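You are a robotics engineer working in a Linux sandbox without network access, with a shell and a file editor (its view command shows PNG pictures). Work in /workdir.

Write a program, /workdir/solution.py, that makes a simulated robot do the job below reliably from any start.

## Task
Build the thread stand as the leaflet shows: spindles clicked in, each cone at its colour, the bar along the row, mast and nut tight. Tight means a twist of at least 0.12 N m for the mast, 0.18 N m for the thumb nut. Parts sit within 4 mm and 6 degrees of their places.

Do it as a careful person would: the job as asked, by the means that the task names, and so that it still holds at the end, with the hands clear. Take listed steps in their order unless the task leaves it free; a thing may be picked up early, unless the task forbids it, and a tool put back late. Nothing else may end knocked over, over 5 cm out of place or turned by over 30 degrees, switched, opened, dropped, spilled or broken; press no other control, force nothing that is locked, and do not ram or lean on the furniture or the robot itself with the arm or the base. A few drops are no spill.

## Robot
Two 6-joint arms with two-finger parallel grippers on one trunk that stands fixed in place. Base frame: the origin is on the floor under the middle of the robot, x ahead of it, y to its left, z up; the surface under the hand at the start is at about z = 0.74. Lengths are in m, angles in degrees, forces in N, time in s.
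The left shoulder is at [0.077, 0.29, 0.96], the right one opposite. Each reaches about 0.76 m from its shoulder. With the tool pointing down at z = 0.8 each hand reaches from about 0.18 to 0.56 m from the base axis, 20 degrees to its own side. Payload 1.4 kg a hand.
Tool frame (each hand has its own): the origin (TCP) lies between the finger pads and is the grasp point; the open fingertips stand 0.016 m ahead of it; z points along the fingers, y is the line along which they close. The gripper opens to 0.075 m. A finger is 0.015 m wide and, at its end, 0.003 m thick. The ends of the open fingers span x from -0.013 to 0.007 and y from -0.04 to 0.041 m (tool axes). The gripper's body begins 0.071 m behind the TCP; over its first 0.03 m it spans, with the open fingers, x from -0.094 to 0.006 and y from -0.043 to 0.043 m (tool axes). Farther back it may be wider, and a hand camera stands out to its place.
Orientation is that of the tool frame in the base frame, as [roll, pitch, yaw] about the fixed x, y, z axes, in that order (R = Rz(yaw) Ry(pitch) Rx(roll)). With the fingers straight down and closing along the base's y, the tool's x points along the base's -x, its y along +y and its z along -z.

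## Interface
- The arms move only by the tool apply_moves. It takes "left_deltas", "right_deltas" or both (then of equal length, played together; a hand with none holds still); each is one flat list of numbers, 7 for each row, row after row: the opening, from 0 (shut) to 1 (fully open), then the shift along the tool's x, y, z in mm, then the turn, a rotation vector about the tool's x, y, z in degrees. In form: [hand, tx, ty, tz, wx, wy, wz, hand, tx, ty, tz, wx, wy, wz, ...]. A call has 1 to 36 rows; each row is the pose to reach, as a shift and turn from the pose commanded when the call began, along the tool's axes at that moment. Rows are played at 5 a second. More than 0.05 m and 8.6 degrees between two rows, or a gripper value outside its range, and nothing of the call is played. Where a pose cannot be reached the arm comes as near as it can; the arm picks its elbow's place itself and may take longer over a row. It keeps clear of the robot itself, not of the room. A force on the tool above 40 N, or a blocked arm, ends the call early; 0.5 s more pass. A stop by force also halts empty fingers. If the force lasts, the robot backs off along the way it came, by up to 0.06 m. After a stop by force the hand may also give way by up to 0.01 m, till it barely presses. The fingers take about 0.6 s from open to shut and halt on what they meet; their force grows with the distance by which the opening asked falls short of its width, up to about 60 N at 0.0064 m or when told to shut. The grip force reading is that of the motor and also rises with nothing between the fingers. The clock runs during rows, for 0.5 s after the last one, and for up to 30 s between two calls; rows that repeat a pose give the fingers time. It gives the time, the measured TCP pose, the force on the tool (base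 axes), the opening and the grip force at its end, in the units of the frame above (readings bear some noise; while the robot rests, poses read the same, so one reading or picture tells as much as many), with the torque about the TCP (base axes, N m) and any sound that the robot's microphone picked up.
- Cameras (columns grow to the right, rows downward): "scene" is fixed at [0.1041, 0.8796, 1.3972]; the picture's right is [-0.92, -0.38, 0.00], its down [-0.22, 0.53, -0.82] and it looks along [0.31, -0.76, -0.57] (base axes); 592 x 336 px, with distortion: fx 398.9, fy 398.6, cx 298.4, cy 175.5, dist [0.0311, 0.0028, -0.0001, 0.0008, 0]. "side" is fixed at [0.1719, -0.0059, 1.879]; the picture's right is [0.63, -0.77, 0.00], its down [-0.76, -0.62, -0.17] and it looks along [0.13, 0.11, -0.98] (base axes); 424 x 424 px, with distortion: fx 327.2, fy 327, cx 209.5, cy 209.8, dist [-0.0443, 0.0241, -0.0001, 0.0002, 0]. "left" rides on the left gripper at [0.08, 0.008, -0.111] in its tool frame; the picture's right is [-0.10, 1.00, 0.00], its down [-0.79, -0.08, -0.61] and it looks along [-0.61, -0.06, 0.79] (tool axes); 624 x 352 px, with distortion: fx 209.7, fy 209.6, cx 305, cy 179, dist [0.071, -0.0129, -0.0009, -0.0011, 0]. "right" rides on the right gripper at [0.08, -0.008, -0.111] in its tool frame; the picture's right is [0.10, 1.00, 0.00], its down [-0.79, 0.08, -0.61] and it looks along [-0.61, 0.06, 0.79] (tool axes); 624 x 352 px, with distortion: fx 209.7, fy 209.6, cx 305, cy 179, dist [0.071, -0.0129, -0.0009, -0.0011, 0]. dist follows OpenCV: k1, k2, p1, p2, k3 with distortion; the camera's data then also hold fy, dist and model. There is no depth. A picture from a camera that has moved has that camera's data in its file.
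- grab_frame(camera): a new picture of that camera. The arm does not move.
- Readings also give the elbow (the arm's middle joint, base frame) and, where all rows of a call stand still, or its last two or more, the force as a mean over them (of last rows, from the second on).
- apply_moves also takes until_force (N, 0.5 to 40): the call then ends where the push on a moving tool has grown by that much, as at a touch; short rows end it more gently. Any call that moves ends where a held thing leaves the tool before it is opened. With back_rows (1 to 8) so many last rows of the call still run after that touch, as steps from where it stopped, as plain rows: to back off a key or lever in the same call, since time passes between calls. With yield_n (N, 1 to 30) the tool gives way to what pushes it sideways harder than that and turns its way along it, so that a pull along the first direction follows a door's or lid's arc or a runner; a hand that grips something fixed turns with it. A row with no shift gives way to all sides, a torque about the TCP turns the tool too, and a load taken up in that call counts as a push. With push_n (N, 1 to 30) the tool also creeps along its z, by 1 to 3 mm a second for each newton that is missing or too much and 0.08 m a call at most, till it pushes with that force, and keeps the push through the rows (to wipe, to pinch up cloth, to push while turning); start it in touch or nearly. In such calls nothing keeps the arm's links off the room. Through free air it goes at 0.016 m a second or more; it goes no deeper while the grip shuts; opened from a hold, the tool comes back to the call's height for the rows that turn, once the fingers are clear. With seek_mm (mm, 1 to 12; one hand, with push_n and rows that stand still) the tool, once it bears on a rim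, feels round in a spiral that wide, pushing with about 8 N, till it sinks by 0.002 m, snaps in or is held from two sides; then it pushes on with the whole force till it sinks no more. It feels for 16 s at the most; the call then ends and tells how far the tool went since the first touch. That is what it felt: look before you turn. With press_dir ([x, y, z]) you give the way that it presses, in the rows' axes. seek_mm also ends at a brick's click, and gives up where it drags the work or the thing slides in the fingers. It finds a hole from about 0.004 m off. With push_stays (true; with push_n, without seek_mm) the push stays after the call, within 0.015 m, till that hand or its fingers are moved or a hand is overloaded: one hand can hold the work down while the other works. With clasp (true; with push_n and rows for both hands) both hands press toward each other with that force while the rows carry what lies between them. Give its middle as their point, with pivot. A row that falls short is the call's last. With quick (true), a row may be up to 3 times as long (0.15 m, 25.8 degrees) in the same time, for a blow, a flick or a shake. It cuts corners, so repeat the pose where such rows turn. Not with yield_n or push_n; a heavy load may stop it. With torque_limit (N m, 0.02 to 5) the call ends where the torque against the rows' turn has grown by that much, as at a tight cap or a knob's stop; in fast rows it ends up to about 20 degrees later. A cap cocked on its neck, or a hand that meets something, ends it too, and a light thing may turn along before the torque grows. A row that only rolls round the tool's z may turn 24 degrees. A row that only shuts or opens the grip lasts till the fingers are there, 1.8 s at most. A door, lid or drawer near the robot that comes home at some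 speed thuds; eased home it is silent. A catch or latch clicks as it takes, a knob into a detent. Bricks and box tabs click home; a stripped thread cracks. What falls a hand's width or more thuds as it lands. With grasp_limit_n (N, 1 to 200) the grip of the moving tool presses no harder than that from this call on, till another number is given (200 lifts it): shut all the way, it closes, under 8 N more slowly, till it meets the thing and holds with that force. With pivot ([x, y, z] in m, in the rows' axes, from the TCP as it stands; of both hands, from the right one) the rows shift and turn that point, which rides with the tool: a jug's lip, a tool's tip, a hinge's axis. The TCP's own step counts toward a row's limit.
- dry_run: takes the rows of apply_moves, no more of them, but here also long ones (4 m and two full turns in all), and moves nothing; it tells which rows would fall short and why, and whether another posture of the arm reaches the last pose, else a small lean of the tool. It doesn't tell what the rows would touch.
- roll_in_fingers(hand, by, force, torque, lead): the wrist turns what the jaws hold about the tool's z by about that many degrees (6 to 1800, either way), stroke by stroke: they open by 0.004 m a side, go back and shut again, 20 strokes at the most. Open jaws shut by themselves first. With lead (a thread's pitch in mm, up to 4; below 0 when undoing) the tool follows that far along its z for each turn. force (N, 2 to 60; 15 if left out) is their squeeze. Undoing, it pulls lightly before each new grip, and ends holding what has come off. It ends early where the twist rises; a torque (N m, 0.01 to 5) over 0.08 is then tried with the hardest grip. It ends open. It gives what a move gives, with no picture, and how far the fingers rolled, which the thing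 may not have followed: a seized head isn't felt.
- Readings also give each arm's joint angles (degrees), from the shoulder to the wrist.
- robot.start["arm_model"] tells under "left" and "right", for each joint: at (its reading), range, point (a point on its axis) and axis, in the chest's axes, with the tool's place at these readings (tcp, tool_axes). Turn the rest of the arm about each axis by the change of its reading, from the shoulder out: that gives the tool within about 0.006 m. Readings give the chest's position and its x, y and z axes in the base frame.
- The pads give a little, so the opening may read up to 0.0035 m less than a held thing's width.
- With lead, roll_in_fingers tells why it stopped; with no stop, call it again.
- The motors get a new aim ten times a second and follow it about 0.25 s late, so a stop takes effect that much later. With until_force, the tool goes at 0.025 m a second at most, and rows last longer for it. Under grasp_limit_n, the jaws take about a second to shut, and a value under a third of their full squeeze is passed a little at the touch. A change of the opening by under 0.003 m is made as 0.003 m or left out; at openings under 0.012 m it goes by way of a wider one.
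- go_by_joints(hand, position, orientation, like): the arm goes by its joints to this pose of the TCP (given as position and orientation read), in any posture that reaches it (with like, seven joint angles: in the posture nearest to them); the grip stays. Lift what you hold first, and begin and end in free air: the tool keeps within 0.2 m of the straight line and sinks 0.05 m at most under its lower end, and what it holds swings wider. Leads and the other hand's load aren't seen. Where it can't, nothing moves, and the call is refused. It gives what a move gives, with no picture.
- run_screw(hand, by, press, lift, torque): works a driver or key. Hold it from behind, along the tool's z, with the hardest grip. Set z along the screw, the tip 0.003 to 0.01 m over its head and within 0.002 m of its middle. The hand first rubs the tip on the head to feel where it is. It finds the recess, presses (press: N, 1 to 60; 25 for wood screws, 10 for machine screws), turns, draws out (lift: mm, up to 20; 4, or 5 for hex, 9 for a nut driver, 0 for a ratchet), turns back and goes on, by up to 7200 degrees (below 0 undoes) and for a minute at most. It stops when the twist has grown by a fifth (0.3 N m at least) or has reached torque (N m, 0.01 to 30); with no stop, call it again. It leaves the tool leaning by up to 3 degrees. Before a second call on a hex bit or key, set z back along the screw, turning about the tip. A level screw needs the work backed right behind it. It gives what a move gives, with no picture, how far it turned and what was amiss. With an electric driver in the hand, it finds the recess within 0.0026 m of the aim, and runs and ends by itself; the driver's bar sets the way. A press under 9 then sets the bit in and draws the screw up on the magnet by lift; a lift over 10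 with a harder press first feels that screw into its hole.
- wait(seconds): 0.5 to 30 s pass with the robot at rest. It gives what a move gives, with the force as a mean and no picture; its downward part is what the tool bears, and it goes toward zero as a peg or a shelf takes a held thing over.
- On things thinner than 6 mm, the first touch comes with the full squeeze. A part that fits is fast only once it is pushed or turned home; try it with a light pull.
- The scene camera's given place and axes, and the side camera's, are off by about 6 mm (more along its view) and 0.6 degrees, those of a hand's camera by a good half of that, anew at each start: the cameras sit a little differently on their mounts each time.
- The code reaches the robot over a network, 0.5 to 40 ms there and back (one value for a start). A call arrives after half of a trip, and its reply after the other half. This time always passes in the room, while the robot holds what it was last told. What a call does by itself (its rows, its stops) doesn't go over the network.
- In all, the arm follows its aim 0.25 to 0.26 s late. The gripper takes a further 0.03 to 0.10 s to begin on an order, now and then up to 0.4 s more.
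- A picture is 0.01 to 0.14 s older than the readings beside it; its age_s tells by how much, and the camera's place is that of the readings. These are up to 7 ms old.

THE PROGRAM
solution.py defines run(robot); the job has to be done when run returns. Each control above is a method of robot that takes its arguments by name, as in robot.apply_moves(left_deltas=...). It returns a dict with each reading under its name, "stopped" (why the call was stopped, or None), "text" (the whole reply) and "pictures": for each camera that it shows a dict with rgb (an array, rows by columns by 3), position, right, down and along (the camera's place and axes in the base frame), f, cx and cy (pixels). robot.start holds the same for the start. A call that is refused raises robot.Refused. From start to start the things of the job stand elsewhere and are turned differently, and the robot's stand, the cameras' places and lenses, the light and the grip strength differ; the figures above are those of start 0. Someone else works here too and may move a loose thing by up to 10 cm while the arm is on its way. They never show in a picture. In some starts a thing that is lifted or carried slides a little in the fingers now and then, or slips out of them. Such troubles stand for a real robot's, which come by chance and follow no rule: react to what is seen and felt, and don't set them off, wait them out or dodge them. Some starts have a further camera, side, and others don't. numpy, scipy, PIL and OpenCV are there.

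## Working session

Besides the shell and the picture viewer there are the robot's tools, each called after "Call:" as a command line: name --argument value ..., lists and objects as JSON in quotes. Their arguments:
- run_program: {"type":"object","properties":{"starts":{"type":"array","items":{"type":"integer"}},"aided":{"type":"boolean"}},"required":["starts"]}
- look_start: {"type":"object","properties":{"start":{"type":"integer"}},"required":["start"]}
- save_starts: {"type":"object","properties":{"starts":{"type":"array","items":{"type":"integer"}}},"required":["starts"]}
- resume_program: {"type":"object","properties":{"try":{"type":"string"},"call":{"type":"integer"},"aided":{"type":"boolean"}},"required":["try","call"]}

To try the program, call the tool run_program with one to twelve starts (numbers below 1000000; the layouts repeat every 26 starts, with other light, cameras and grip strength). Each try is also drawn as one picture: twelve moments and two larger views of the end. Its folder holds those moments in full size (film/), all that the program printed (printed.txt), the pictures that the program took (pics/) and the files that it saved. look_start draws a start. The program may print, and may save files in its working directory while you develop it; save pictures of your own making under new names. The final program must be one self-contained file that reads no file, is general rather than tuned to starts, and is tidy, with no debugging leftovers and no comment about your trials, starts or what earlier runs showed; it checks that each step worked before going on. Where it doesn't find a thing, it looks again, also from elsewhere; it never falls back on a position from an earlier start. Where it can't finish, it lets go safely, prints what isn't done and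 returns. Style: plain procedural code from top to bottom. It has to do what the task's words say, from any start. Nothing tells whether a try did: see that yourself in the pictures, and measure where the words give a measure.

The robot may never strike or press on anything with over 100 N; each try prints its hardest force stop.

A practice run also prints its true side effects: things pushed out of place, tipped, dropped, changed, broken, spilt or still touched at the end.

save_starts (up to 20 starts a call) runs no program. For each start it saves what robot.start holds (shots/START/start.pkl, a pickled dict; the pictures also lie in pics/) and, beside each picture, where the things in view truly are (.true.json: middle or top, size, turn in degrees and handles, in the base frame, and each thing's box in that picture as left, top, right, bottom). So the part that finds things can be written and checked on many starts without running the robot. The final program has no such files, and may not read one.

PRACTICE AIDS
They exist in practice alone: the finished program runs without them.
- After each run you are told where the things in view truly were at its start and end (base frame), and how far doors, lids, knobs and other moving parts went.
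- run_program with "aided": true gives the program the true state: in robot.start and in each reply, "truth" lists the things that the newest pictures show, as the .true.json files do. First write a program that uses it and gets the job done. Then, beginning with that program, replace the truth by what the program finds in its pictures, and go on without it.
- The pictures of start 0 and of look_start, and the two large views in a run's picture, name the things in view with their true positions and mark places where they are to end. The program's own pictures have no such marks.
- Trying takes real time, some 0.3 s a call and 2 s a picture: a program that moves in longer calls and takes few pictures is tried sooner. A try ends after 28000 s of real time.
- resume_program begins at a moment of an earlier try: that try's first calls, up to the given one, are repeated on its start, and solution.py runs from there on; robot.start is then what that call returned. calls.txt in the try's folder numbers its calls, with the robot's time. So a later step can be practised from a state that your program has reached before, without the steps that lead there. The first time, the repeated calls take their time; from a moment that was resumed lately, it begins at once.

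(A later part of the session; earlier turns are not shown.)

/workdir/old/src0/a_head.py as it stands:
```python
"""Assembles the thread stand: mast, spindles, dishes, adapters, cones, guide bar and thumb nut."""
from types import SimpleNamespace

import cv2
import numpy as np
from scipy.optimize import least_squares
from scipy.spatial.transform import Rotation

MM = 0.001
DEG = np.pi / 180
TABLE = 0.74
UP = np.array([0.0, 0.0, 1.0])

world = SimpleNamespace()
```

```bash
cd /workdir; ls; ls runs | tail -20; wc -l src/*; for s in 1 8 12 19; do echo "=== $s"; cat runs/041_start$s/log.txt; done
```

```text
an1.py
an2.py
an3.py
basefit.py
brief.sh
build.py
cal2.py
calfit.py
cam.py
carve.py
col1.py
crop.py
e1.py
e10.py
e11.py
e12.py
e13.py
e14.py
e2.py
e3.py
e4.py
e5.py
e6.py
e7.py
e8.py
e9.py
fake.py
fing.pkl
fing.py
hull0.npy
hull1.npy
kin.py
lay.py
lib0.py
lib1.py
meas.py
mk.py
models.pkl
mont.py
off.py
old
pics
plan.py
play.py
plot.py
runs
shots
show.py
solution.py
src
start0
stiff.py
t1.py
t2.py
t3.py
t4.py
t5.py
t6.py
t7.py
t8.py
t9.py
t_s.py
t_survey.py
v
034_start1
035_start1
036_start1
037_start1
037_start10
037_start2
037_start3
037_start4
037_start5
037_start6
037_start7
037_start8
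037_start9
038_start12
039_start12
040_start12
041_start1
041_start12
041_start19
041_start8
   26 src/a_head.py
  138 src/b_kin.py
  140 src/c_motion.py
  246 src/d_room.py
  251 src/e_sight.py
  124 src/f_find.py
  183 src/g_survey.py
  212 src/h_plan.py
  404 src/i_steps.py
   78 src/j_run.py
   43 src/x_dev.py
 1845 total
=== 1
  36   91.1    rack None [ 543.72 -192.61  740.  ] score 0.79 borne 0.96
  36   91.1    bar None [296.44  18.08 754.  ] score 0.92 borne 0.86
  36   91.1    cone yellow [423.33 281.83 740.  ] score 0.90 borne 0.89
  36   91.1    cone orange [309.97 265.3  740.  ] score 0.87 borne 0.86
  36   91.1    cone teal [467.49 423.27 740.  ] score 0.80 borne 0.57
  36   91.1    cone purple [332.64 434.58 740.  ] score 0.83 borne 0.63
  36   91.1    dish None [ 287.54 -213.84  740.  ] score 0.96 borne 0.96
  36   91.1    dish None [ 444.15 -300.7   740.  ] score 0.96 borne 0.96
  36   91.1    dish None [ 287.82 -328.05  740.  ] score 0.96 borne 0.95
  36   91.1    dish None [ 599.68 -405.69  740.  ] score 0.90 borne 0.88
  36   91.1    adapter None [537.34 -29.43 740.  ] score 0.92 borne 0.67
  36   91.1    adapter None [575.31 142.71 740.  ] score 0.91 borne 0.66
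  36   91.1    adapter None [566.53 216.85 740.  ] score 0.89 borne 0.62
  36   91.1    adapter None [501.78 317.41 740.  ] score 0.70 borne 0.67
  36   91.1    nut None [ 669.1  -406.12  740.  ] score 0.59 borne 0.76
  36   91.1 mast in rack [0.27 0.22 0.2  0.18 0.58]
  36   91.1 spindle in rack [0.74 0.81 0.8  0.81]
  59  184.1 calibrated 16 [(array([ 1.82, -1.26, -0.41, -5.09, -0.63,  1.1 ]), array([-7.45,  0.75, -0.98]), array([-1.25, -2.79, -3.78])), (array([-1.91, -1.23,  0.2 ,  2.13, -0.38, -2.01]), array([ 7.3 , -0.71, -2.02]), array([-2.86, -5.17, -0.23]))]
  59  184.1    rack None [ 546.76 -194.14  740.  ] score 0.85 borne 0.95
  59  184.1    bar None [298.54  16.94 754.  ] score 0.93 borne 0.81
  59  184.1    cone yellow [425.3  281.11 740.  ] score 0.93 borne 0.85
  59  184.1    cone orange [311.57 264.31 740.  ] score 0.90 borne 0.84
  59  184.1    cone teal [469.94 423.19 740.  ] score 0.77 borne 0.59
  59  184.1    cone purple [334.17 434.1  740.  ] score 0.74 borne 0.63
  59  184.1    dish None [ 289.42 -215.71  740.  ] score 0.97 borne 0.96
  59  184.1    dish None [ 289.81 -330.19  740.  ] score 0.97 borne 0.97
  59  184.1    dish None [ 446.82 -302.83  740.  ] score 0.96 borne 0.97
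  59  184.1    dish None [ 603.35 -408.1   740.  ] score 0.89 borne 0.88
  59  184.1    adapter None [540.25 -30.01 740.  ] score 0.96 borne 0.54
  59  184.1    adapter None [577.94 141.14 740.  ] score 0.95 borne 0.64
  59  184.1    adapter None [569.17 216.17 740.  ] score 0.94 borne 0.65
  59  184.1    adapter None [503.92 316.84 740.  ] score 0.77 borne 0.66
  59  184.1    nut None [ 673.14 -408.71  740.  ] score 0.59 borne 0.75
  59  184.1 mast in rack [0.19 0.21 0.21 0.21 0.58]
  59  184.1 spindle in rack [0.64 0.64 0.68 0.78]
  59  184.1 cpu 34.036720226999996
=== 8
  36   90.6    rack None [ 489.59 -182.61  740.  ] score 0.81 borne 0.94
  36   90.6    bar None [222.29 -16.53 754.  ] score 0.88 borne 0.89
  36   90.6    cone yellow [371.01 232.32 740.  ] score 0.89 borne 0.89
  36   90.6    cone orange [197.73 223.28 740.  ] score 0.76 borne 0.77
  36   90.6    cone teal [472.04 417.61 740.  ] score 0.83 borne 0.58
  36   90.6    cone purple [222.64 379.66 740.  ] score 0.86 borne 0.60
  36   90.6    dish None [ 277.11 -441.77  740.  ] score 0.96 borne 0.96
  36   90.6    dish None [ 433.36 -497.93  740.  ] score 0.95 borne 0.96
  36   90.6    dish None [ 450.44 -353.71  740.  ] score 0.95 borne 0.96
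  36   90.6    dish None [ 233.58 -249.03  740.  ] score 0.88 borne 0.94
  36   90.6    adapter None [488.13 101.92 740.  ] score 0.95 borne 0.69
  36   90.6    adapter None [285.19 235.7  740.  ] score 0.93 borne 0.67
  36   90.6    adapter None [578.79 139.57 740.  ] score 0.91 borne 0.73
  36   90.6    adapter None [356.77 308.78 740.  ] score 0.84 borne 0.68
  36   90.6    nut None [ 567.42 -384.61  740.  ] score 0.65 borne 0.72
  36   90.6 mast in rack [0.24 0.22 0.21 0.15 0.65]
  36   90.6 spindle in rack [0.81 0.82 0.84 0.88]
  59  180.7 calibrated 13 [(array([ 0.24, -1.36, -0.14, -1.23,  1.28,  0.44]), array([-0.38, -1.62, -1.88]), array([0.72, 5.8 , 9.22])), (array([ 0.06, -0.85, -0.12, -1.48,  1.07,  1.16]), array([0.31, 1.62, 0.09]), array([1.49, 3.74, 1.08]))]
  59  180.7    rack None [ 490.6  -182.42  740.  ] score 0.80 borne 0.94
  59  180.7    bar None [222.92 -16.9  754.  ] score 0.91 borne 0.81
  59  180.7    cone yellow [371.3  232.62 740.  ] score 0.91 borne 0.89
  59  180.7    cone orange [197.92 223.23 740.  ] score 0.77 borne 0.74
  59  180.7    cone teal [472.25 418.64 740.  ] score 0.80 borne 0.61
  59  180.7    cone purple [222.66 379.89 740.  ] score 0.83 borne 0.65
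  59  180.7    dish None [ 278.55 -441.65  740.  ] score 0.96 borne 0.97
  59  180.7    dish None [ 434.86 -497.46  740.  ] score 0.94 borne 0.96
  59  180.7    dish None [ 451.75 -353.37  740.  ] score 0.93 borne 0.96
  59  180.7    dish None [ 234.63 -249.63  740.  ] score 0.91 borne 0.92
  59  180.7    adapter None [489.   102.18 740.  ] score 0.97 borne 0.69
  59  180.7    adapter None [579.94 140.12 740.  ] score 0.95 borne 0.72
  59  180.7    adapter None [285.4  235.64 740.  ] score 0.95 borne 0.71
  59  180.7    adapter None [357.1  309.24 740.  ] score 0.80 borne 0.71
  59  180.7    nut None [ 568.57 -384.01  740.  ] score 0.64 borne 0.64
  59  180.7 mast in rack [0.27 0.18 0.19 0.22 0.59]
  59  180.7 spindle in rack [0.8  0.73 0.71 0.76]
  59  180.7 cpu 33.602084301000005
=== 12
  36   89.8    rack None [ 495.97 -201.52  740.  ] score 0.82 borne 0.94
  36   89.8    bar None [209.03 -20.61 754.  ] score 0.81 borne 0.89
  36   89.8    cone yellow [427.56 230.54 740.  ] score 0.86 borne 0.95
  36   89.8    cone orange [245.56 237.24 740.  ] score 0.79 borne 0.92
  36   89.8    cone teal [479.65 349.55 740.  ] score 0.73 borne 0.49
  36   89.8    cone purple [334.9  330.58 740.  ] score 0.86 borne 0.74
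  36   89.8    dish None [ 258.31 -447.1   740.  ] score 0.97 borne 0.95
  36   89.8    dish None [ 365.97 -461.79  740.  ] score 0.97 borne 0.96
  36   89.8    dish None [ 448.92 -371.03  740.  ] score 0.96 borne 0.97
  36   89.8    dish None [ 187.89 -277.11  740.  ] score 0.82 borne 0.86
  36   89.8    adapter None [464.03  93.82 740.  ] score 0.93 borne 0.76
  36   89.8    adapter None [452.82  -7.2  740.  ] score 0.92 borne 0.74
  36   89.8    adapter None [539.31 133.19 740.  ] score 0.90 borne 0.77
  36   89.8    adapter None [452.11 152.2  740.  ] score 0.90 borne 0.81
  36   89.8    nut None [ 589.66 -259.13  740.  ] score 0.78 borne 0.84
  36   89.8 mast in rack [0.25 0.24 0.17 0.15 0.64]
  36   89.8 spindle in rack [0.81 0.84 0.88 0.82]
  58  178.8 calibrated 13 [(array([ 0.03, -1.64,  0.27, -1.26,  0.02,  0.57]), array([-0.78, -1.29, -2.42]), array([4.88, 5.52, 6.22])), (array([-0.39, -1.22,  0.52, -0.79, -0.4 , -2.04]), array([0.77, 1.28, 0.39]), array([-2.17, -1.19, -2.31]))]
  58  178.8    rack None [ 496.41 -200.82  740.  ] score 0.82 borne 0.91
  58  178.8    bar None [208.68 -21.23 754.  ] score 0.86 borne 0.81
  58  178.8    cone yellow [426.54 231.12 740.  ] score 0.87 borne 0.94
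  58  178.8    cone orange [244.4  237.11 740.  ] score 0.80 borne 0.91
  58  178.8    cone teal [478.24 350.44 740.  ] score 0.75 borne 0.47
  58  178.8    cone purple [333.54 330.95 740.  ] score 0.89 borne 0.75
  58  178.8    dish None [ 367.21 -461.68  740.  ] score 0.97 borne 0.96
  58  178.8    dish None [ 259.33 -447.4   740.  ] score 0.96 borne 0.96
  58  178.8    dish None [ 449.97 -370.62  740.  ] score 0.96 borne 0.97
  58  178.8    dish None [ 188.19 -278.08  740.  ] score 0.85 borne 0.89
  58  178.8    adapter None [463.47  94.3  740.  ] score 0.97 borne 0.75
  58  178.8    adapter None [452.34  -6.76 740.  ] score 0.97 borne 0.71
  58  178.8    adapter None [538.91 134.21 740.  ] score 0.95 borne 0.77
  58  178.8    adapter None [451.63 153.04 740.  ] score 0.94 borne 0.79
  58  178.8    nut None [ 590.31 -257.93  740.  ] score 0.83 borne 0.77
  58  178.8 mast in rack [0.23 0.21 0.2  0.16 0.59]
  58  178.8 spindle in rack [0.71 0.74 0.71 0.74]
  58  178.8 cpu 34.003214923
=== 19
  36   89.9    rack None [525.45 -40.21 740.  ] score 0.80 borne 0.94
  36   89.9    bar None [210.79  81.42 754.  ] score 0.89 borne 0.88
  36   89.9    cone yellow [360.56 394.33 740.  ] score 0.88 borne 0.90
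  36   89.9    cone orange [212.65 464.82 740.  ] score 0.78 borne 0.87
  36   89.9    cone teal [357.9 546.7 740. ] score 0.77 borne 0.54
  36   89.9    cone purple [256.02 583.63 740.  ] score 0.77 borne 0.63
  36   89.9    dish None [ 361.11 -241.77  740.  ] score 0.96 borne 0.97
  36   89.9    dish None [ 512.7  -214.45  740.  ] score 0.96 borne 0.96
  36   89.9    dish None [433.51 -46.76 740.  ] score 0.96 borne 0.97
  36   89.9    dish None [ 213.17 -323.07  740.  ] score 0.94 borne 0.85
  36   89.9    adapter None [473.15 312.38 740.  ] score 0.96 borne 0.74
  36   89.9    adapter None [464.73 154.2  740.  ] score 0.95 borne 0.66
  36   89.9    adapter None [481.02 441.77 740.  ] score 0.94 borne 0.73
  36   89.9    adapter None [526.93 174.46 740.  ] score 0.93 borne 0.71
  36   89.9    nut None [ 647.79 -177.2   740.  ] score 0.71 borne 0.79
  36   89.9 mast in rack [0.24 0.19 0.23 0.23 0.57]
  36   89.9 spindle in rack [0.75 0.78 0.76 0.74]
  59  179.9 calibrated 16 [(array([-1.18, -0.69, -0.39,  1.67, -2.15,  1.94]), array([ 4.61,  1.68, -2.5 ]), array([-0.32,  4.18,  7.49])), (array([ 1.15, -0.78, -0.2 , -2.55,  1.27, -0.88]), array([-4.66, -1.76,  0.51]), array([-2.16,  3.27,  3.23]))]
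  59  179.9    rack None [526.63 -39.53 740.  ] score 0.79 borne 0.95
  59  179.9    bar None [210.82  82.96 754.  ] score 0.86 borne 0.80
  59  179.9    cone yellow [360.8  395.82 740.  ] score 0.91 borne 0.85
  59  179.9    cone orange [212.84 466.37 740.  ] score 0.78 borne 0.83
  59  179.9    cone teal [358.05 548.11 740.  ] score 0.74 borne 0.46
  59  179.9    cone purple [256.11 584.98 740.  ] score 0.76 borne 0.59
  59  179.9    dish None [434.27 -46.12 740.  ] score 0.98 borne 0.98
  59  179.9    dish None [ 361.72 -241.97  740.  ] score 0.98 borne 0.97
  59  179.9    dish None [ 213.19 -323.72  740.  ] score 0.96 borne 0.92
  59  179.9    dish None [ 513.92 -214.47  740.  ] score 0.95 borne 0.97
  59  179.9    adapter None [527.47 175.22 740.  ] score 0.97 borne 0.72
  59  179.9    adapter None [473.42 313.27 740.  ] score 0.97 borne 0.74
  59  179.9    adapter None [465.28 154.99 740.  ] score 0.97 borne 0.67
  59  179.9    adapter None [481.14 442.74 740.  ] score 0.94 borne 0.72
  59  179.9    nut None [ 649.38 -176.99  740.  ] score 0.67 borne 0.77
  59  179.9 mast in rack [0.25 0.18 0.17 0.21 0.59]
  59  179.9 spindle in rack [0.65 0.67 0.74 0.74]
  59  179.9 cpu 33.258943009999996
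```

```bash
cd /workdir; cat src/a_head.py src/b_kin.py src/c_motion.py
```

```text
"""Builds the thread stand: mast, spindles, dishes, adapters, cones, guide bar and thumb nut.

The hand cameras survey the table and calibrate both arms on the base plate. Each part is then
found by its outline, gripped, measured in the fingers, steered to its seat by sight and checked.
Lengths are in m and angles in rad, except in the tables of shapes, which are in mm.
"""
from types import SimpleNamespace

import cv2
import numpy as np
from scipy.optimize import linear_sum_assignment
from scipy.sparse.csgraph import dijkstra
from scipy.spatial import ConvexHull, cKDTree
from scipy.spatial.transform import Rotation

MM = 0.001
DEG = np.pi / 180
TABLE = 0.74
WIDEST = 0.075
UP = np.array([0.0, 0.0, 1.0])

world = SimpleNamespace()


class Setback(Exception):
    """A step did not go as planned."""


# ---------------------------------------------------------------- kinematics

JOINTS = [0, 1, 3, 4, 5, 6]
FLEX = np.array([0, 0.11, 0.11, 0.55, 0.8, 0]) * DEG
LINK_MASS = [1.2, 1.0, 0.4, 0.4, 0.7]


def unit(v):
    return v / (np.linalg.norm(v, axis=-1, keepdims=True) + 1e-12)


def apply(R, v):
    return np.einsum('...ij,...j->...i', R, v)


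def turn(vector):
    return Rotation.from_rotvec(vector).as_matrix()


def turn_between(R, target):
    return Rotation.from_matrix(target @ np.swapaxes(R, -1, -2)).as_rotvec()


def facing(yaw, pitch):
    """Tool axes with the jaws level, heading along yaw, the fingers raised from straight down by pitch."""
    yaw, pitch = np.broadcast_arrays(yaw, pitch)
    cy, sy, cp, sp = np.cos(yaw), np.sin(yaw), np.cos(pitch), np.sin(pitch)
    return np.stack([np.stack([-cy * cp, -sy * cp, -sp], -1), np.stack([-sy, cy, 0 * cy], -1),
                     np.stack([cy * sp, sy * sp, -cp], -1)], -1)


def chain(arm, q):
    """Tool place and axes, and each joint's axis and point, for one or many sets of joint angles."""
    q = np.asarray(q)
    R = np.broadcast_to(np.eye(3), q.shape[:-1] + (3, 3))
    t = np.zeros(q.shape[:-1] + (3,))
    sine, versine = np.sin(q - arm.at)[..., None, None], 1 - np.cos(q - arm.at)[..., None, None]
    axes, points = [], []
    for j in range(6):
        axes.append(R @ arm.axis[j])
        points.append(R @ arm.point[j] + t)
        R = R @ (np.eye(3) + sine[..., j, :, :] * arm.skew[j] + versine[..., j, :, :] * arm.skew2[j])
        t = points[j] - R @ arm.point[j]
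    return R @ arm.tcp + t, R @ arm.tool, np.stack(axes, -2), np.stack(points, -2)


def jacobian(place, axes, points):
    return np.swapaxes(np.concatenate([np.cross(axes, place[..., None, :] - points), axes], -1), -1, -2)


def sag(arm, q):
    """How far the joints bend beyond their readings under the arm's own weight."""
    p, R, axes, points = chain(arm, q)
    middles = [(points[..., 1, :] + points[..., 2, :]) / 2, (points[..., 2, :] + points[..., 3, :]) / 2,
               points[..., 4, :], points[..., 5, :], p + R @ [-0.04, 0, -0.1]]
    torque = np.zeros(np.shape(q))
    for k, (middle, mass) in enumerate(zip(middles, LINK_MASS)):
        lever = np.cross(middle[..., None, :] - points, -9.81 * mass * UP)
        torque[..., :k + 2] += (axes * lever).sum(-1)[..., :k + 2]
    return FLEX * torque


def tool_pose(arm, q=None):
    """Where the tool truly is at these joint readings, by the calibrated model."""
    q = arm.q if q is None else q
    p, R, _, _ = chain(arm, q + arm.zero + sag(arm, q))
    return p + arm.shift, R


def solve(arm, place, R, seed=None):
    """Joint readings that truly put the tool at one or many poses, and which of them are within reach."""
    shape = np.broadcast_shapes(np.shape(place)[:-1], np.shape(R)[:-2])
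    place = np.broadcast_to(place - arm.shift, shape + (3,)).reshape(-1, 3)
    R = np.broadcast_to(R, shape + (3, 3)).reshape(-1, 3, 3)
    if seed is None:
        wrist = place - 0.15 * R[:, :, 2] - arm.point[0]
        seed = np.tile(np.array([0, 30, 85, 45, 90, 0]) * DEG, (len(place), 1))
        seed[:, 0] = np.arctan2(wrist[:, 1], wrist[:, 0]) * np.sign(arm.axis[0, 2])
    else:
        seed = np.broadcast_to(seed + arm.zero, shape + (6,)).reshape(-1, 6)
    q = seed.copy()
    weight = np.array([1, 1, 1, 0.2, 0.2, 0.2])
    miss = np.ones(len(q))
    busy = np.arange(len(q))
    for _ in range(22):
        p, axes_now, axes, points = chain(arm, q[busy])
        error = np.concatenate([place[busy] - p, turn_between(axes_now, R[busy])], -1) * weight
        miss[busy] = np.linalg.norm(error, axis=1)
        going = miss[busy] > 2e-5
        if not going.any():
            break
        J = (jacobian(p, axes, points) * weight[:, None])[going]
        Jt = np.swapaxes(J, 1, 2)
        step = np.linalg.solve(Jt @ J + 5e-5 * np.eye(6), Jt @ error[going][..., None])[..., 0]
        busy = busy[going]
        q[busy] += step * np.minimum(1, 0.5 / np.abs(step).max(1, keepdims=True))
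        q[busy] = np.clip(q[busy], arm.low - 0.1, arm.high + 0.1)
    q = q - arm.zero
    q = q - sag(arm, q - sag(arm, q))
    ok = (miss < 2e-4) & (q > arm.low).all(1) & (q < arm.high).all(1)
    return q.reshape(shape + (6,)), ok.reshape(shape)


def make_arm(name):
    start = world.robot.start
    model = start['arm_model'][name]
    chest = np.array(start['chest position'])
    axis = unit(np.array(model['axis'], float)[JOINTS])
    skew = np.array([np.cross(np.eye(3), a) for a in axis])
    limits = np.array(model['range'])[JOINTS] * DEG
    left, _, right = np.linalg.svd(np.array(model['tool_axes']).T)
    arm = SimpleNamespace(
        name=name, at=np.array(model['at'])[JOINTS] * DEG, axis=axis, skew=skew, skew2=skew @ skew,
        point=np.array(model['point'])[JOINTS] + chest, tcp=np.array(model['tcp']) + chest, tool=left @ right,
        low=limits[:, 0] + 5 * DEG, high=limits[:, 1] - 5 * DEG, zero=np.zeros(6), shift=np.zeros(3),
        lag=np.zeros((2, 6)), opening=WIDEST, load=None, stance=None)
    arm.high[2] = min(arm.high[2], 170 * DEG)
    take_readings(arm, start)
    arm.aim = arm.q.copy()
    return arm


def take_readings(arm, reply):
    """Keeps the arm's readings; the joint angles are sharpened with the finer reading of the pose."""
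    read = np.array(reply[arm.name + '_joint angles'])[JOINTS] * DEG
    R_read = Rotation.from_euler('xyz', reply[arm.name + '_orientation'], degrees=True).as_matrix()
    p, R, axes, points = chain(arm, read)
    J = jacobian(p, axes, points)
    weight = np.array([10, 10, 10, 1, 1, 1.0])
    error = np.r_[reply[arm.name + '_position'] - p, turn_between(R, R_read)]
    arm.q = read + np.linalg.lstsq(np.vstack([J * weight[:, None], np.eye(6)]),
                                   np.r_[error * weight, np.zeros(6)], rcond=None)[0]
    arm.wrench = np.r_[reply[arm.name + '_wrist_force'], reply[arm.name + '_moment']]
    arm.width = reply[arm.name + '_width']
    if arm.stance is None or np.abs(arm.q - arm.stance.q).max() > 0.03 * DEG or arm.width != arm.stance.width:
        arm.stance = SimpleNamespace(arm=arm, q=arm.q, width=arm.width, play=np.zeros(6))


# ---------------------------------------------------------------- motion

FRICTION = np.array([0.55, 0.45, 1.12, 1.45, 1.05, 0.95]) * DEG
FRICTION_PER_SAG = np.array([0, 1.23, 0, 0, 0, 0])
BIAS = np.array([0, -0.2, -0.17, 0, 0, 0]) * DEG
STIFFNESS = np.array([80, 80, 80, 18, 18, 18.0])


def note(reply):
    for arm in world.arms:
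        take_readings(arm, reply)
    world.heard += [sound for sound in ('snap', 'click', 'thud') if sound in reply['text'].partition('heard')[2]]
    world.clock = reply['clock']  # DEV
    dev_reply(reply)  # DEV


def resync(arm):
    """Makes the commanded pose the measured one."""
    p, R, _, _ = chain(arm, arm.q)
    aim = arm.q.copy()
    try:
        note(world.robot.go_by_joints(
            hand=arm.name, position=p.tolist(), like=np.insert(aim / DEG, 2, 0).tolist(),
            orientation=Rotation.from_matrix(R).as_euler('xyz', degrees=True).tolist()))
        arm.aim = aim
    except world.robot.Refused as refusal:
        print(f'the {arm.name} arm keeps its aim: {refusal}')


def play(arm, commands, **limits):
    """Sends joint commands as rows of tool moves, with the fingers at arm.opening."""
    commands = np.vstack([arm.aim, commands])
    p, R, _, _ = chain(arm, commands)
    counts = np.maximum(np.linalg.norm(np.diff(p, axis=0), axis=1) / 0.046,
                        np.linalg.norm(turn_between(R[:-1], R[1:]), axis=1) / (8.2 * DEG)).astype(int) + 1
    commands = np.vstack([np.linspace(a, b, n + 1)[1:] for a, b, n in zip(commands, commands[1:], counts)])
    for part in np.array_split(commands, (len(commands) + 35) // 36):
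        p0, R0, _, _ = chain(arm, arm.aim)
        p, R, _, _ = chain(arm, part)
        rows = np.c_[np.full(len(part), np.clip(arm.opening / WIDEST, 0, 1)), (p - p0) @ R0 / MM,
                     Rotation.from_matrix(R0.T @ R).as_rotvec(degrees=True)]
        reply = world.robot.apply_moves(**{arm.name + '_deltas': rows.ravel().tolist()}, **limits)
        note(reply)
        arm.aim = part[-1]
        if reply['stopped'] or 'out of reach' in reply['text']:
            arm.aim = arm.q.copy() if reply['stopped'] else arm.aim
            resync(arm)
            raise Setback(reply['stopped'] or f'the {arm.name} arm fell short')


def leads(arm, q):
    """How far the command has to be from each joint to move it down, and to move it up."""
    friction = FRICTION + FRICTION_PER_SAG * np.abs(sag(arm, q))
    return BIAS - friction + arm.lag[0], BIAS + friction + arm.lag[1]


def at_ease(arm, q):
    """The command under which the arm rests at q without pressing on anything."""
    return q + np.mean(leads(arm, q), axis=0)


def yield_under(arm, q, force):
    """How far the joints' springs have to be wound for the tool to exert this force."""
    p, _, axes, points = chain(arm, q)
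    return force @ jacobian(p, axes, points)[..., :3, :] / STIFFNESS


def glide(arm, path, force=np.zeros(3), free=True, hold=2):
    """Follows a joint path with the command leading by each joint's friction, which free moves keep learning."""
    path = np.atleast_2d(path)
    steps = np.diff(np.vstack([arm.q, path]), axis=0)
    moving = np.abs(steps).sum(0) > 0.05 * DEG
    down, up = leads(arm, path)
    wound = yield_under(arm, path, force)
    commands = path + wound + np.where(moving, np.where(steps > 0, up, down), (down + up) / 2)
    play(arm, [commands[0] - steps[0], *commands] + [commands[-1]] * hold + [at_ease(arm, path[-1]) + wound[-1]])
    if free:
        joints = np.flatnonzero(moving)
        arm.lag[(steps[-1, joints] > 0).astype(int), joints] += 0.3 * (path[-1] - arm.q)[joints]
        arm.lag = np.clip(arm.lag, -0.8 * DEG, 0.8 * DEG)


def follow(arm, place, R, **how):
    """Takes the tool through a row of nearby poses."""
    path, ok = solve(arm, place, R, arm.q)
    if not ok.all():
        raise Setback(f'the way is beyond the reach of the {arm.name} arm')
    glide(arm, path, **how)


def slide(arm, place, R, step=6 * MM, **how):
    """Moves the tool along a straight line."""
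    p0, R0 = tool_pose(arm)
    swing = turn_between(R0, R)
    count = int(max(np.linalg.norm(place - p0), 0.1 * np.linalg.norm(swing)) / step) + 1
    share = np.linspace(0, 1, count + 1)[1:, None]
    follow(arm, p0 + (place - p0) * share, turn(swing * share) @ R0, **how)


def settle_at(arm, place, R, tolerance=1.2 * MM, step=6 * MM):
    """Slides to a pose in free air, and again while the readings are off."""
    for _ in range(4):
        slide(arm, place, R, step)
        if np.linalg.norm(tool_pose(arm)[0] - place) < tolerance:
            break


def nudge(arm, change):
    """Moves single joints by a little while friction holds the others."""
    goal = arm.q + change
    extra = np.zeros(6)
    for _ in range(4):
        before = arm.q
        rest = np.where((change != 0) & (np.abs(goal - before) > 0.1 * DEG), goal - before, 0)
        if not rest.any():
            break
        down, up = leads(arm, before)
        resting = at_ease(arm, before + rest)
        play(arm, [resting + np.sign(rest) * ((up - down) / 2 + extra)] * 4 + [resting])
        extra += np.where(np.abs(arm.q - before) < 0.4 * np.abs(rest), 0.2 * DEG, 0)


def set_fingers(arm, opening, force=200):
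    arm.opening = opening
    play(arm, [at_ease(arm, arm.q)] * (4 if force == 200 else 8), grasp_limit_n=force)


def move_through(arm, postures):
    """Goes from posture to posture, easing in and out of each."""
    path = []
    for a, b in zip([arm.q] + postures, postures):
        p, R, _, _ = chain(arm, np.linspace(a, b, 9))
        count = int(max(np.linalg.norm(np.diff(p, axis=0), axis=1).sum() / 0.028,
                        np.linalg.norm(turn_between(R[:-1], R[1:]), axis=1).sum() / (5 * DEG),
                        np.abs(b - a).max() / (5 * DEG))) + 2
        share = np.linspace(0, 1, count + 1)[1:, None]
        path.append(a + (b - a) * (share - 0.08 * np.sin(2 * np.pi * share)))
    glide(arm, np.vstack(path))
```

```bash
cd /workdir; cat src/d_room.py
```

```text
# ---------------------------------------------------------------- the things and the room they take

SEATS = np.array([[-140, 5.2, 0], [-56, 5.2, 0], [56, 5.2, 0], [140, 5.2, 0]]) * MM
MIDDLE = np.array([0, 5.2, 0]) * MM
COLOURS = ['yellow', 'orange', 'teal', 'purple']


def solid(corners):
    corners = np.array(corners, float) * MM
    planes = np.unique(ConvexHull(corners).equations.round(7), axis=0)
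    return SimpleNamespace(planes=planes, low=corners.min(0), high=corners.max(0))


def drum(r0, r1, z0, z1, x=0, y=0):
    return solid([(x + r * np.cos(a), y + r * np.sin(a), z)
                  for r, z in ((r0, z0), (r1, z1)) for a in np.arange(12) * 30 * DEG])


def block(x0, x1, y0, y1, z0, z1):
    return solid([(x, y, z) for x in (x0, x1) for y in (y0, y1) for z in (z0, z1)])


def finger(side, levels):
    return solid([(x, side * y, z) for z, back, thickness in levels for x in (6, back) for y in (0, thickness)])


def beads(a, b, radius, count):
    return np.c_[np.linspace(a, b, count), np.full(count, radius)] * MM


SOLIDS = {
    'base': [block(-180, 180, -50, 50, 0, 13)] + [drum(12, 12, 13, 28.5, x, 5.2) for x in (-140, -56, 0, 56, 140)],
    'rack': [block(-115, 115, -30, 30, 0, 22)],
    'rest': [block(-101, 101, -20, 20, 0, 12)],
    'spindle': [drum(3.5, 3.5, 0, 99), drum(7, 7, 12, 15)],
    'mast': [drum(4, 4, 0, 12), drum(9, 9, 12, 15), drum(6, 6, 15, 185), drum(10.5, 10.5, 185, 211),
             drum(3, 3, 211, 230)],
    'dish': [drum(33, 33, 0, 4), drum(10, 10, 4, 15)],
    'adapter': [drum(18, 15, 0, 42)],
    'cone': [drum(30.5, 25, 8, 103), drum(18, 14.3, 0, 113)],
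    'bar': [block(-158, 158, -9, 9, 0, 8)],
    'nut': [drum(6, 6, 0, 4), drum(12.2, 12.2, 4, 14)],
    'leaflet': [solid([(x, y, z) for x in (-220, 220) for y, z in ((0, 0), (110, 280), (300, 280), (300, 0))])],
    'zone': [block(0, 600, -900, 900, 0, 250), block(-250, 0, -900, 900, 0, 125)],
    'trunk': [block(-100, 150, -430, 430, 54, 114), block(-100, 150, -170, 170, 0, 54), block(-90, 30, -40, 40, 0, 1200),
              drum(42, 48, 114, 320, 62, 300), drum(42, 48, 114, 320, 62, -300)],
    'palm': [block(-96, 7, -43, 43, -86, -56), drum(29, 29, -240, -86, -44), block(-44, 106, -16, 16, -140, -112)],
    **{name: [finger(side, [(16, -6, 3), (-20, -41, 15)]), finger(side, [(-20, -41, 15), (-58, -96, 29)])]
       for name, side in (('finger+', 1), ('finger-', -1))}}
LOAD_BEADS = {
    'spindle': beads((0, 0, 6), (0, 0, 95), 7, 9),
    'mast': beads((0, 0, 9), (0, 0, 222), 10, 15),
    'dish': np.vstack([beads((x, -y, 4), (x, y, 4), 9, 4) for x, y in ((-22, 13), (-8, 24), (8, 24), (22, 13))]),
    'adapter': beads((0, 0, 12), (0, 0, 30), 20, 2),
    'cone': beads((0, 0, 22), (0, 0, 88), 33, 4),
    'bar': beads((-152, 0, 4), (152, 0, 4), 11, 21),
    'nut': beads((0, 0, 7), (0, 0, 7), 13, 1)}
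FINGER_BEADS = np.vstack([beads((6 - r, r, z), (back + r, r, z), r, count) for z, back, r, count in (
    (14, -7, 2, 3), (9, -12, 2.5, 3), (2, -18, 3.5, 3), (-6, -26, 5, 3), (-15, -36, 6.5, 3), (-25, -48, 9, 3),
    (-36, -63, 12, 3), (-50, -88, 14.5, 4))])
HAND_BEADS = np.vstack([beads((-81, y, -71), (-8, y, -71), 16, 5) for y in (-28, 0, 28)] + [
    beads((-83, -25, -96), (-83, 25, -96), 16, 3), beads((-44, 0, -105), (-44, 0, -200), 33, 5),
    beads((0, 0, -124), (70, 0, -124), 13, 5), beads((90, 0, -124), (90, 0, -124), 22, 1)])
# What the controller keeps off the robot's body: the fully open hand with a margin.
GUARD_BEADS = np.vstack([beads(a, b, 15, count) * [1, side, 1, 1] for side in (1, -1) for a, b, count in (
    ((5, 40, 14), (5, 45, -11), 3), ((5, 45, -11), (5, 62, -57), 4), ((-8, 40, 14), (-92, 62, -57), 9),
    ((5, 62, -57), (-92, 62, -57), 6), ((5, 62, -70), (-92, 62, -70), 6))] + [beads((0, 0, -124), (87, 0, -124), 31, 5)])


def make_thing(kind, place, R=np.eye(3), parent=None, colour=None):
    """A thing has its pose in its parent's axes: those of the room, of another thing or of an arm's tool."""
    return SimpleNamespace(kind=kind, colour=colour, parent=parent, place=np.array(place, float), R=R,
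                           pivot=np.zeros(3), slack=np.zeros(6), bias=np.zeros(1), home=False)


def lever(point, axes):
    """The twists of shifts along these axes and of turns about them through a point."""
    return np.block([[axes, np.cross(point, axes.T).T], [np.zeros((3, 3)), axes]])


def frame(thing, stances=None):
    """A thing's place and axes in the room, and for each adjustable vector the twists by which it moves the thing."""
    if thing is None:
        return np.zeros(3), np.eye(3), []
    if hasattr(thing, 'stance'):
        stance = stances[thing.name] if stances else thing.stance
        p, R, axes, points = chain(thing, stance.q + stance.play + thing.zero + sag(thing, stance.q))
        joints = np.vstack([np.cross(points + thing.shift, axes).T, axes.T])
        return p + thing.shift, R, [(stance.play, joints), (thing.zero, joints), (thing.shift, np.eye(6, 3))]
    p, R, levers = frame(thing.parent, stances)
    pivot = p + R @ (thing.place + thing.R @ thing.pivot)
    R = R @ thing.R
    turned = R @ turn(thing.slack[3:])
    return pivot + R @ thing.slack[:3] - turned @ thing.pivot, turned, levers + [(thing.slack, lever(pivot, R))]


def place_of(thing):
    return frame(thing)[0]


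def yaw_of(R):
    return np.arctan2(R[1, 0] - R[0, 1], R[0, 0] + R[1, 1])


def put(thing, place, R, parent=None):
    """Sets a thing's pose, given in the room's axes, and what carries it from now on."""
    p0, R0, _ = frame(parent)
    thing.parent, thing.place, thing.R = parent, R0.T @ (place - p0), R0.T @ R
    thing.slack[:] = 0


def things_of(kind):
    return [thing for thing in world.things if thing.kind == kind]


def other_arm(arm):
    return world.arms[arm is world.arms[0]]


def arm_beads(arm, q, width, load=None):
    """Spheres that cover the hand, its load and the arm, the upper arm last: centres (n, m, 3) and radii (m)."""
    p, R, _, points = chain(arm, q + arm.zero + sag(arm, q))
    p, points = p + arm.shift, points + arm.shift
    jaw = FINGER_BEADS + [0, width / 2, 0, 0]
    local = [jaw, jaw * [1, -1, 1, 1], HAND_BEADS]
    if load is not None:
        (p_load, R_load, _), (p_tool, R_tool, _) = frame(load), frame(arm)
        own = LOAD_BEADS[load.kind]
        local.append(np.c_[(own[:, :3] @ R_load.T + p_load - p_tool) @ R_tool, own[:, 3]])
    local = np.vstack(local)
    centres, radii = [p[:, None] + local[:, :3] @ np.swapaxes(R, 1, 2)], [local[:, 3]]
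    wrist = p + R @ [-0.044, 0, -0.166]
    for a, b, radius, count in ((wrist, wrist + 1.6 * (points[:, 4] - wrist), 0.036, 3),
                                (points[:, 4], points[:, 3], 0.042, 3), (points[:, 3], points[:, 2], 0.045, 7),
                                (points[:, 2], points[:, 1], 0.045, 6)):
        centres.append(np.linspace(a, b, count, axis=1))
        radii.append(np.full(count, radius))
    return np.concatenate(centres, 1), np.concatenate(radii)


def gaps_to(thing, centres, radii):
    """How far each sphere is from a thing, up to 0.05 m."""
    p, R, _ = frame(thing)
    gaps = np.full(centres.shape[:-1], 0.05)
    radii = np.broadcast_to(radii, gaps.shape)
    solids = SOLIDS[thing.kind]
    low, high = np.min([s.low for s in solids], 0), np.max([s.high for s in solids], 0)
    middle, half = p + R @ (low + high) / 2, np.abs(R) @ (high - low) / 2 + 0.04
    near = np.abs(centres[..., 2] - middle[2]) < half[2] + radii
    near[near] = (np.abs(centres[near] - middle) < half + radii[near][:, None]).all(1)
    local = (centres[near] - p) @ R
    gaps[near] = np.min([(local @ s.planes[:, :3].T + s.planes[:, 3]).max(1) for s in solids], 0) - radii[near]
    return gaps


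def clearance(arm, q, width, load=None, ignore=(), mind_other=True):
    """The smallest gap between the arm and anything else, for each of these postures."""
    centres, radii = arm_beads(arm, q, width, load)
    upper = centres[:, -6:]
    gaps = np.full(centres.shape[:2], 0.05)
    if mind_other:
        other = other_arm(arm)
        theirs, their_radii = arm_beads(other, other.q[None], other.width, other.load)
        distance, index = cKDTree(theirs[0]).query(centres, distance_upper_bound=0.17)
        gaps = np.minimum(gaps, distance - np.append(their_radii, 0)[index] - radii - 0.025)
    gaps, centres, radii = np.minimum(gaps[:, :-6], gaps[:, -6:].min(1, keepdims=True)), centres[:, :-6], radii[:-6]
    gaps = np.minimum(gaps, centres[..., 2] - radii - TABLE + 10 * MM * (radii < 4 * MM))
    gaps = np.minimum(gaps, gaps_to(world.trunk, centres, radii + 4 * MM))
    for thing in world.things:
        if thing is not arm.load and not any(thing is skipped for skipped in ignore):
            gaps = np.minimum(gaps, gaps_to(thing, centres, radii))
    camera = centres[:, 2 * len(FINGER_BEADS) + len(HAND_BEADS) - 1, None]
    p, R, _, _ = chain(arm, q)
    guarded = gaps_to(world.trunk, p[:, None] + GUARD_BEADS[:, :3] @ np.swapaxes(R, 1, 2), GUARD_BEADS[:, 3])
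    return np.min([gaps.min(1), guarded.min(1), np.linalg.norm(upper - camera, axis=2).min(1) - 0.08], 0)


def bearing(arm, place):
    """The heading from the arm's foot to a place."""
    return np.arctan2(place[..., 1] - arm.point[0, 1], place[..., 0] - arm.point[0, 0])


def wrist_is_safe(q):
    return np.abs(q[..., 4] - 90 * DEG) < 70 * DEG


def find_route(arm, goal, width, margin):
    """The shortest chain of postures to the goal that keeps a margin, checked lazily on a random roadmap."""
    ends = np.array([arm.q, goal])
    p, R = tool_pose(arm, ends)
    draw = world.random.uniform
    count = 160
    heading = draw(bearing(arm, p).min() - 0.4, bearing(arm, p).max() + 0.4, count)
    spots = arm.point[0] + np.c_[np.cos(heading), np.sin(heading), np.zeros(count)] * draw(0.22, 0.58, (count, 1))
    spots[:, 2] = draw(0.9, 1.17, count)
    axes = facing(heading + draw(-0.9, 0.9, count), draw(0.1, 1.0, count))
    side = np.arange(count // 2) % 2
    spots[:len(side)] = p[side] + draw([-0.06, -0.06, 0], [0.06, 0.06, 0.16], (len(side), 3))
    axes[:len(side)] = turn(draw(-0.25, 0.25, (len(side), 3))) @ R[side]
    nodes, ok = solve(arm, spots, axes)
    nodes = nodes[ok & wrist_is_safe(nodes)]
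    nodes = np.vstack([ends, nodes[clearance(arm, nodes, width, arm.load) > margin]])
    lengths = np.linalg.norm((nodes[:, None] - nodes) * [0.5, 0.5, 0.35, 0.22, 0.22, 0.15], axis=2)
    costs = lengths + 0.08
    end_gaps = clearance(arm, ends, width, arm.load)
    proven = set()
    for _ in range(250):
        total, before = dijkstra(costs, indices=0, return_predecessors=True)
        if not np.isfinite(total[1]):
            break
        route = [1]
        while route[0] != 0:
            route.insert(0, before[route[0]])
        for a, b in zip(route, route[1:]):
            if (a, b) not in proven:
                path = np.linspace(nodes[a], nodes[b], int(lengths[a, b] / 0.008) + 3)
                away = np.linalg.norm(tool_pose(arm, path)[0][:, None] - p, axis=2)
                needed = np.minimum(margin, (end_gaps - 2 * MM + 0.15 * away).min(1))
                if (clearance(arm, path, width, arm.load) < needed).any():
                    costs[a, b] = costs[b, a] = 0
                    break
                proven.add((a, b))
        else:
            return list(nodes[route[1:]])
    return None


def travel(arm, goal, opening=None):
    """Goes to a posture round everything that is known."""
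    arm.opening = arm.opening if opening is None else opening
    for margin in (0.028, 0.02, 0.013, 0.008):
        route = find_route(arm, goal, max(arm.width, arm.opening), margin)
        if route:
            return move_through(arm, route)
    raise Setback(f'the {arm.name} arm finds no free way')


def park(arm):
    """Takes the arm up and out to its own side."""
    side = np.sign(arm.point[0, 1])
    goal, _ = solve(arm, np.array([0.2, 0.58 * side, 1.09]), facing(60 * DEG * side, 25 * DEG))
    if np.abs(goal - arm.q).max() > 5 * DEG:
        travel(arm, goal)
        resync(arm)
```

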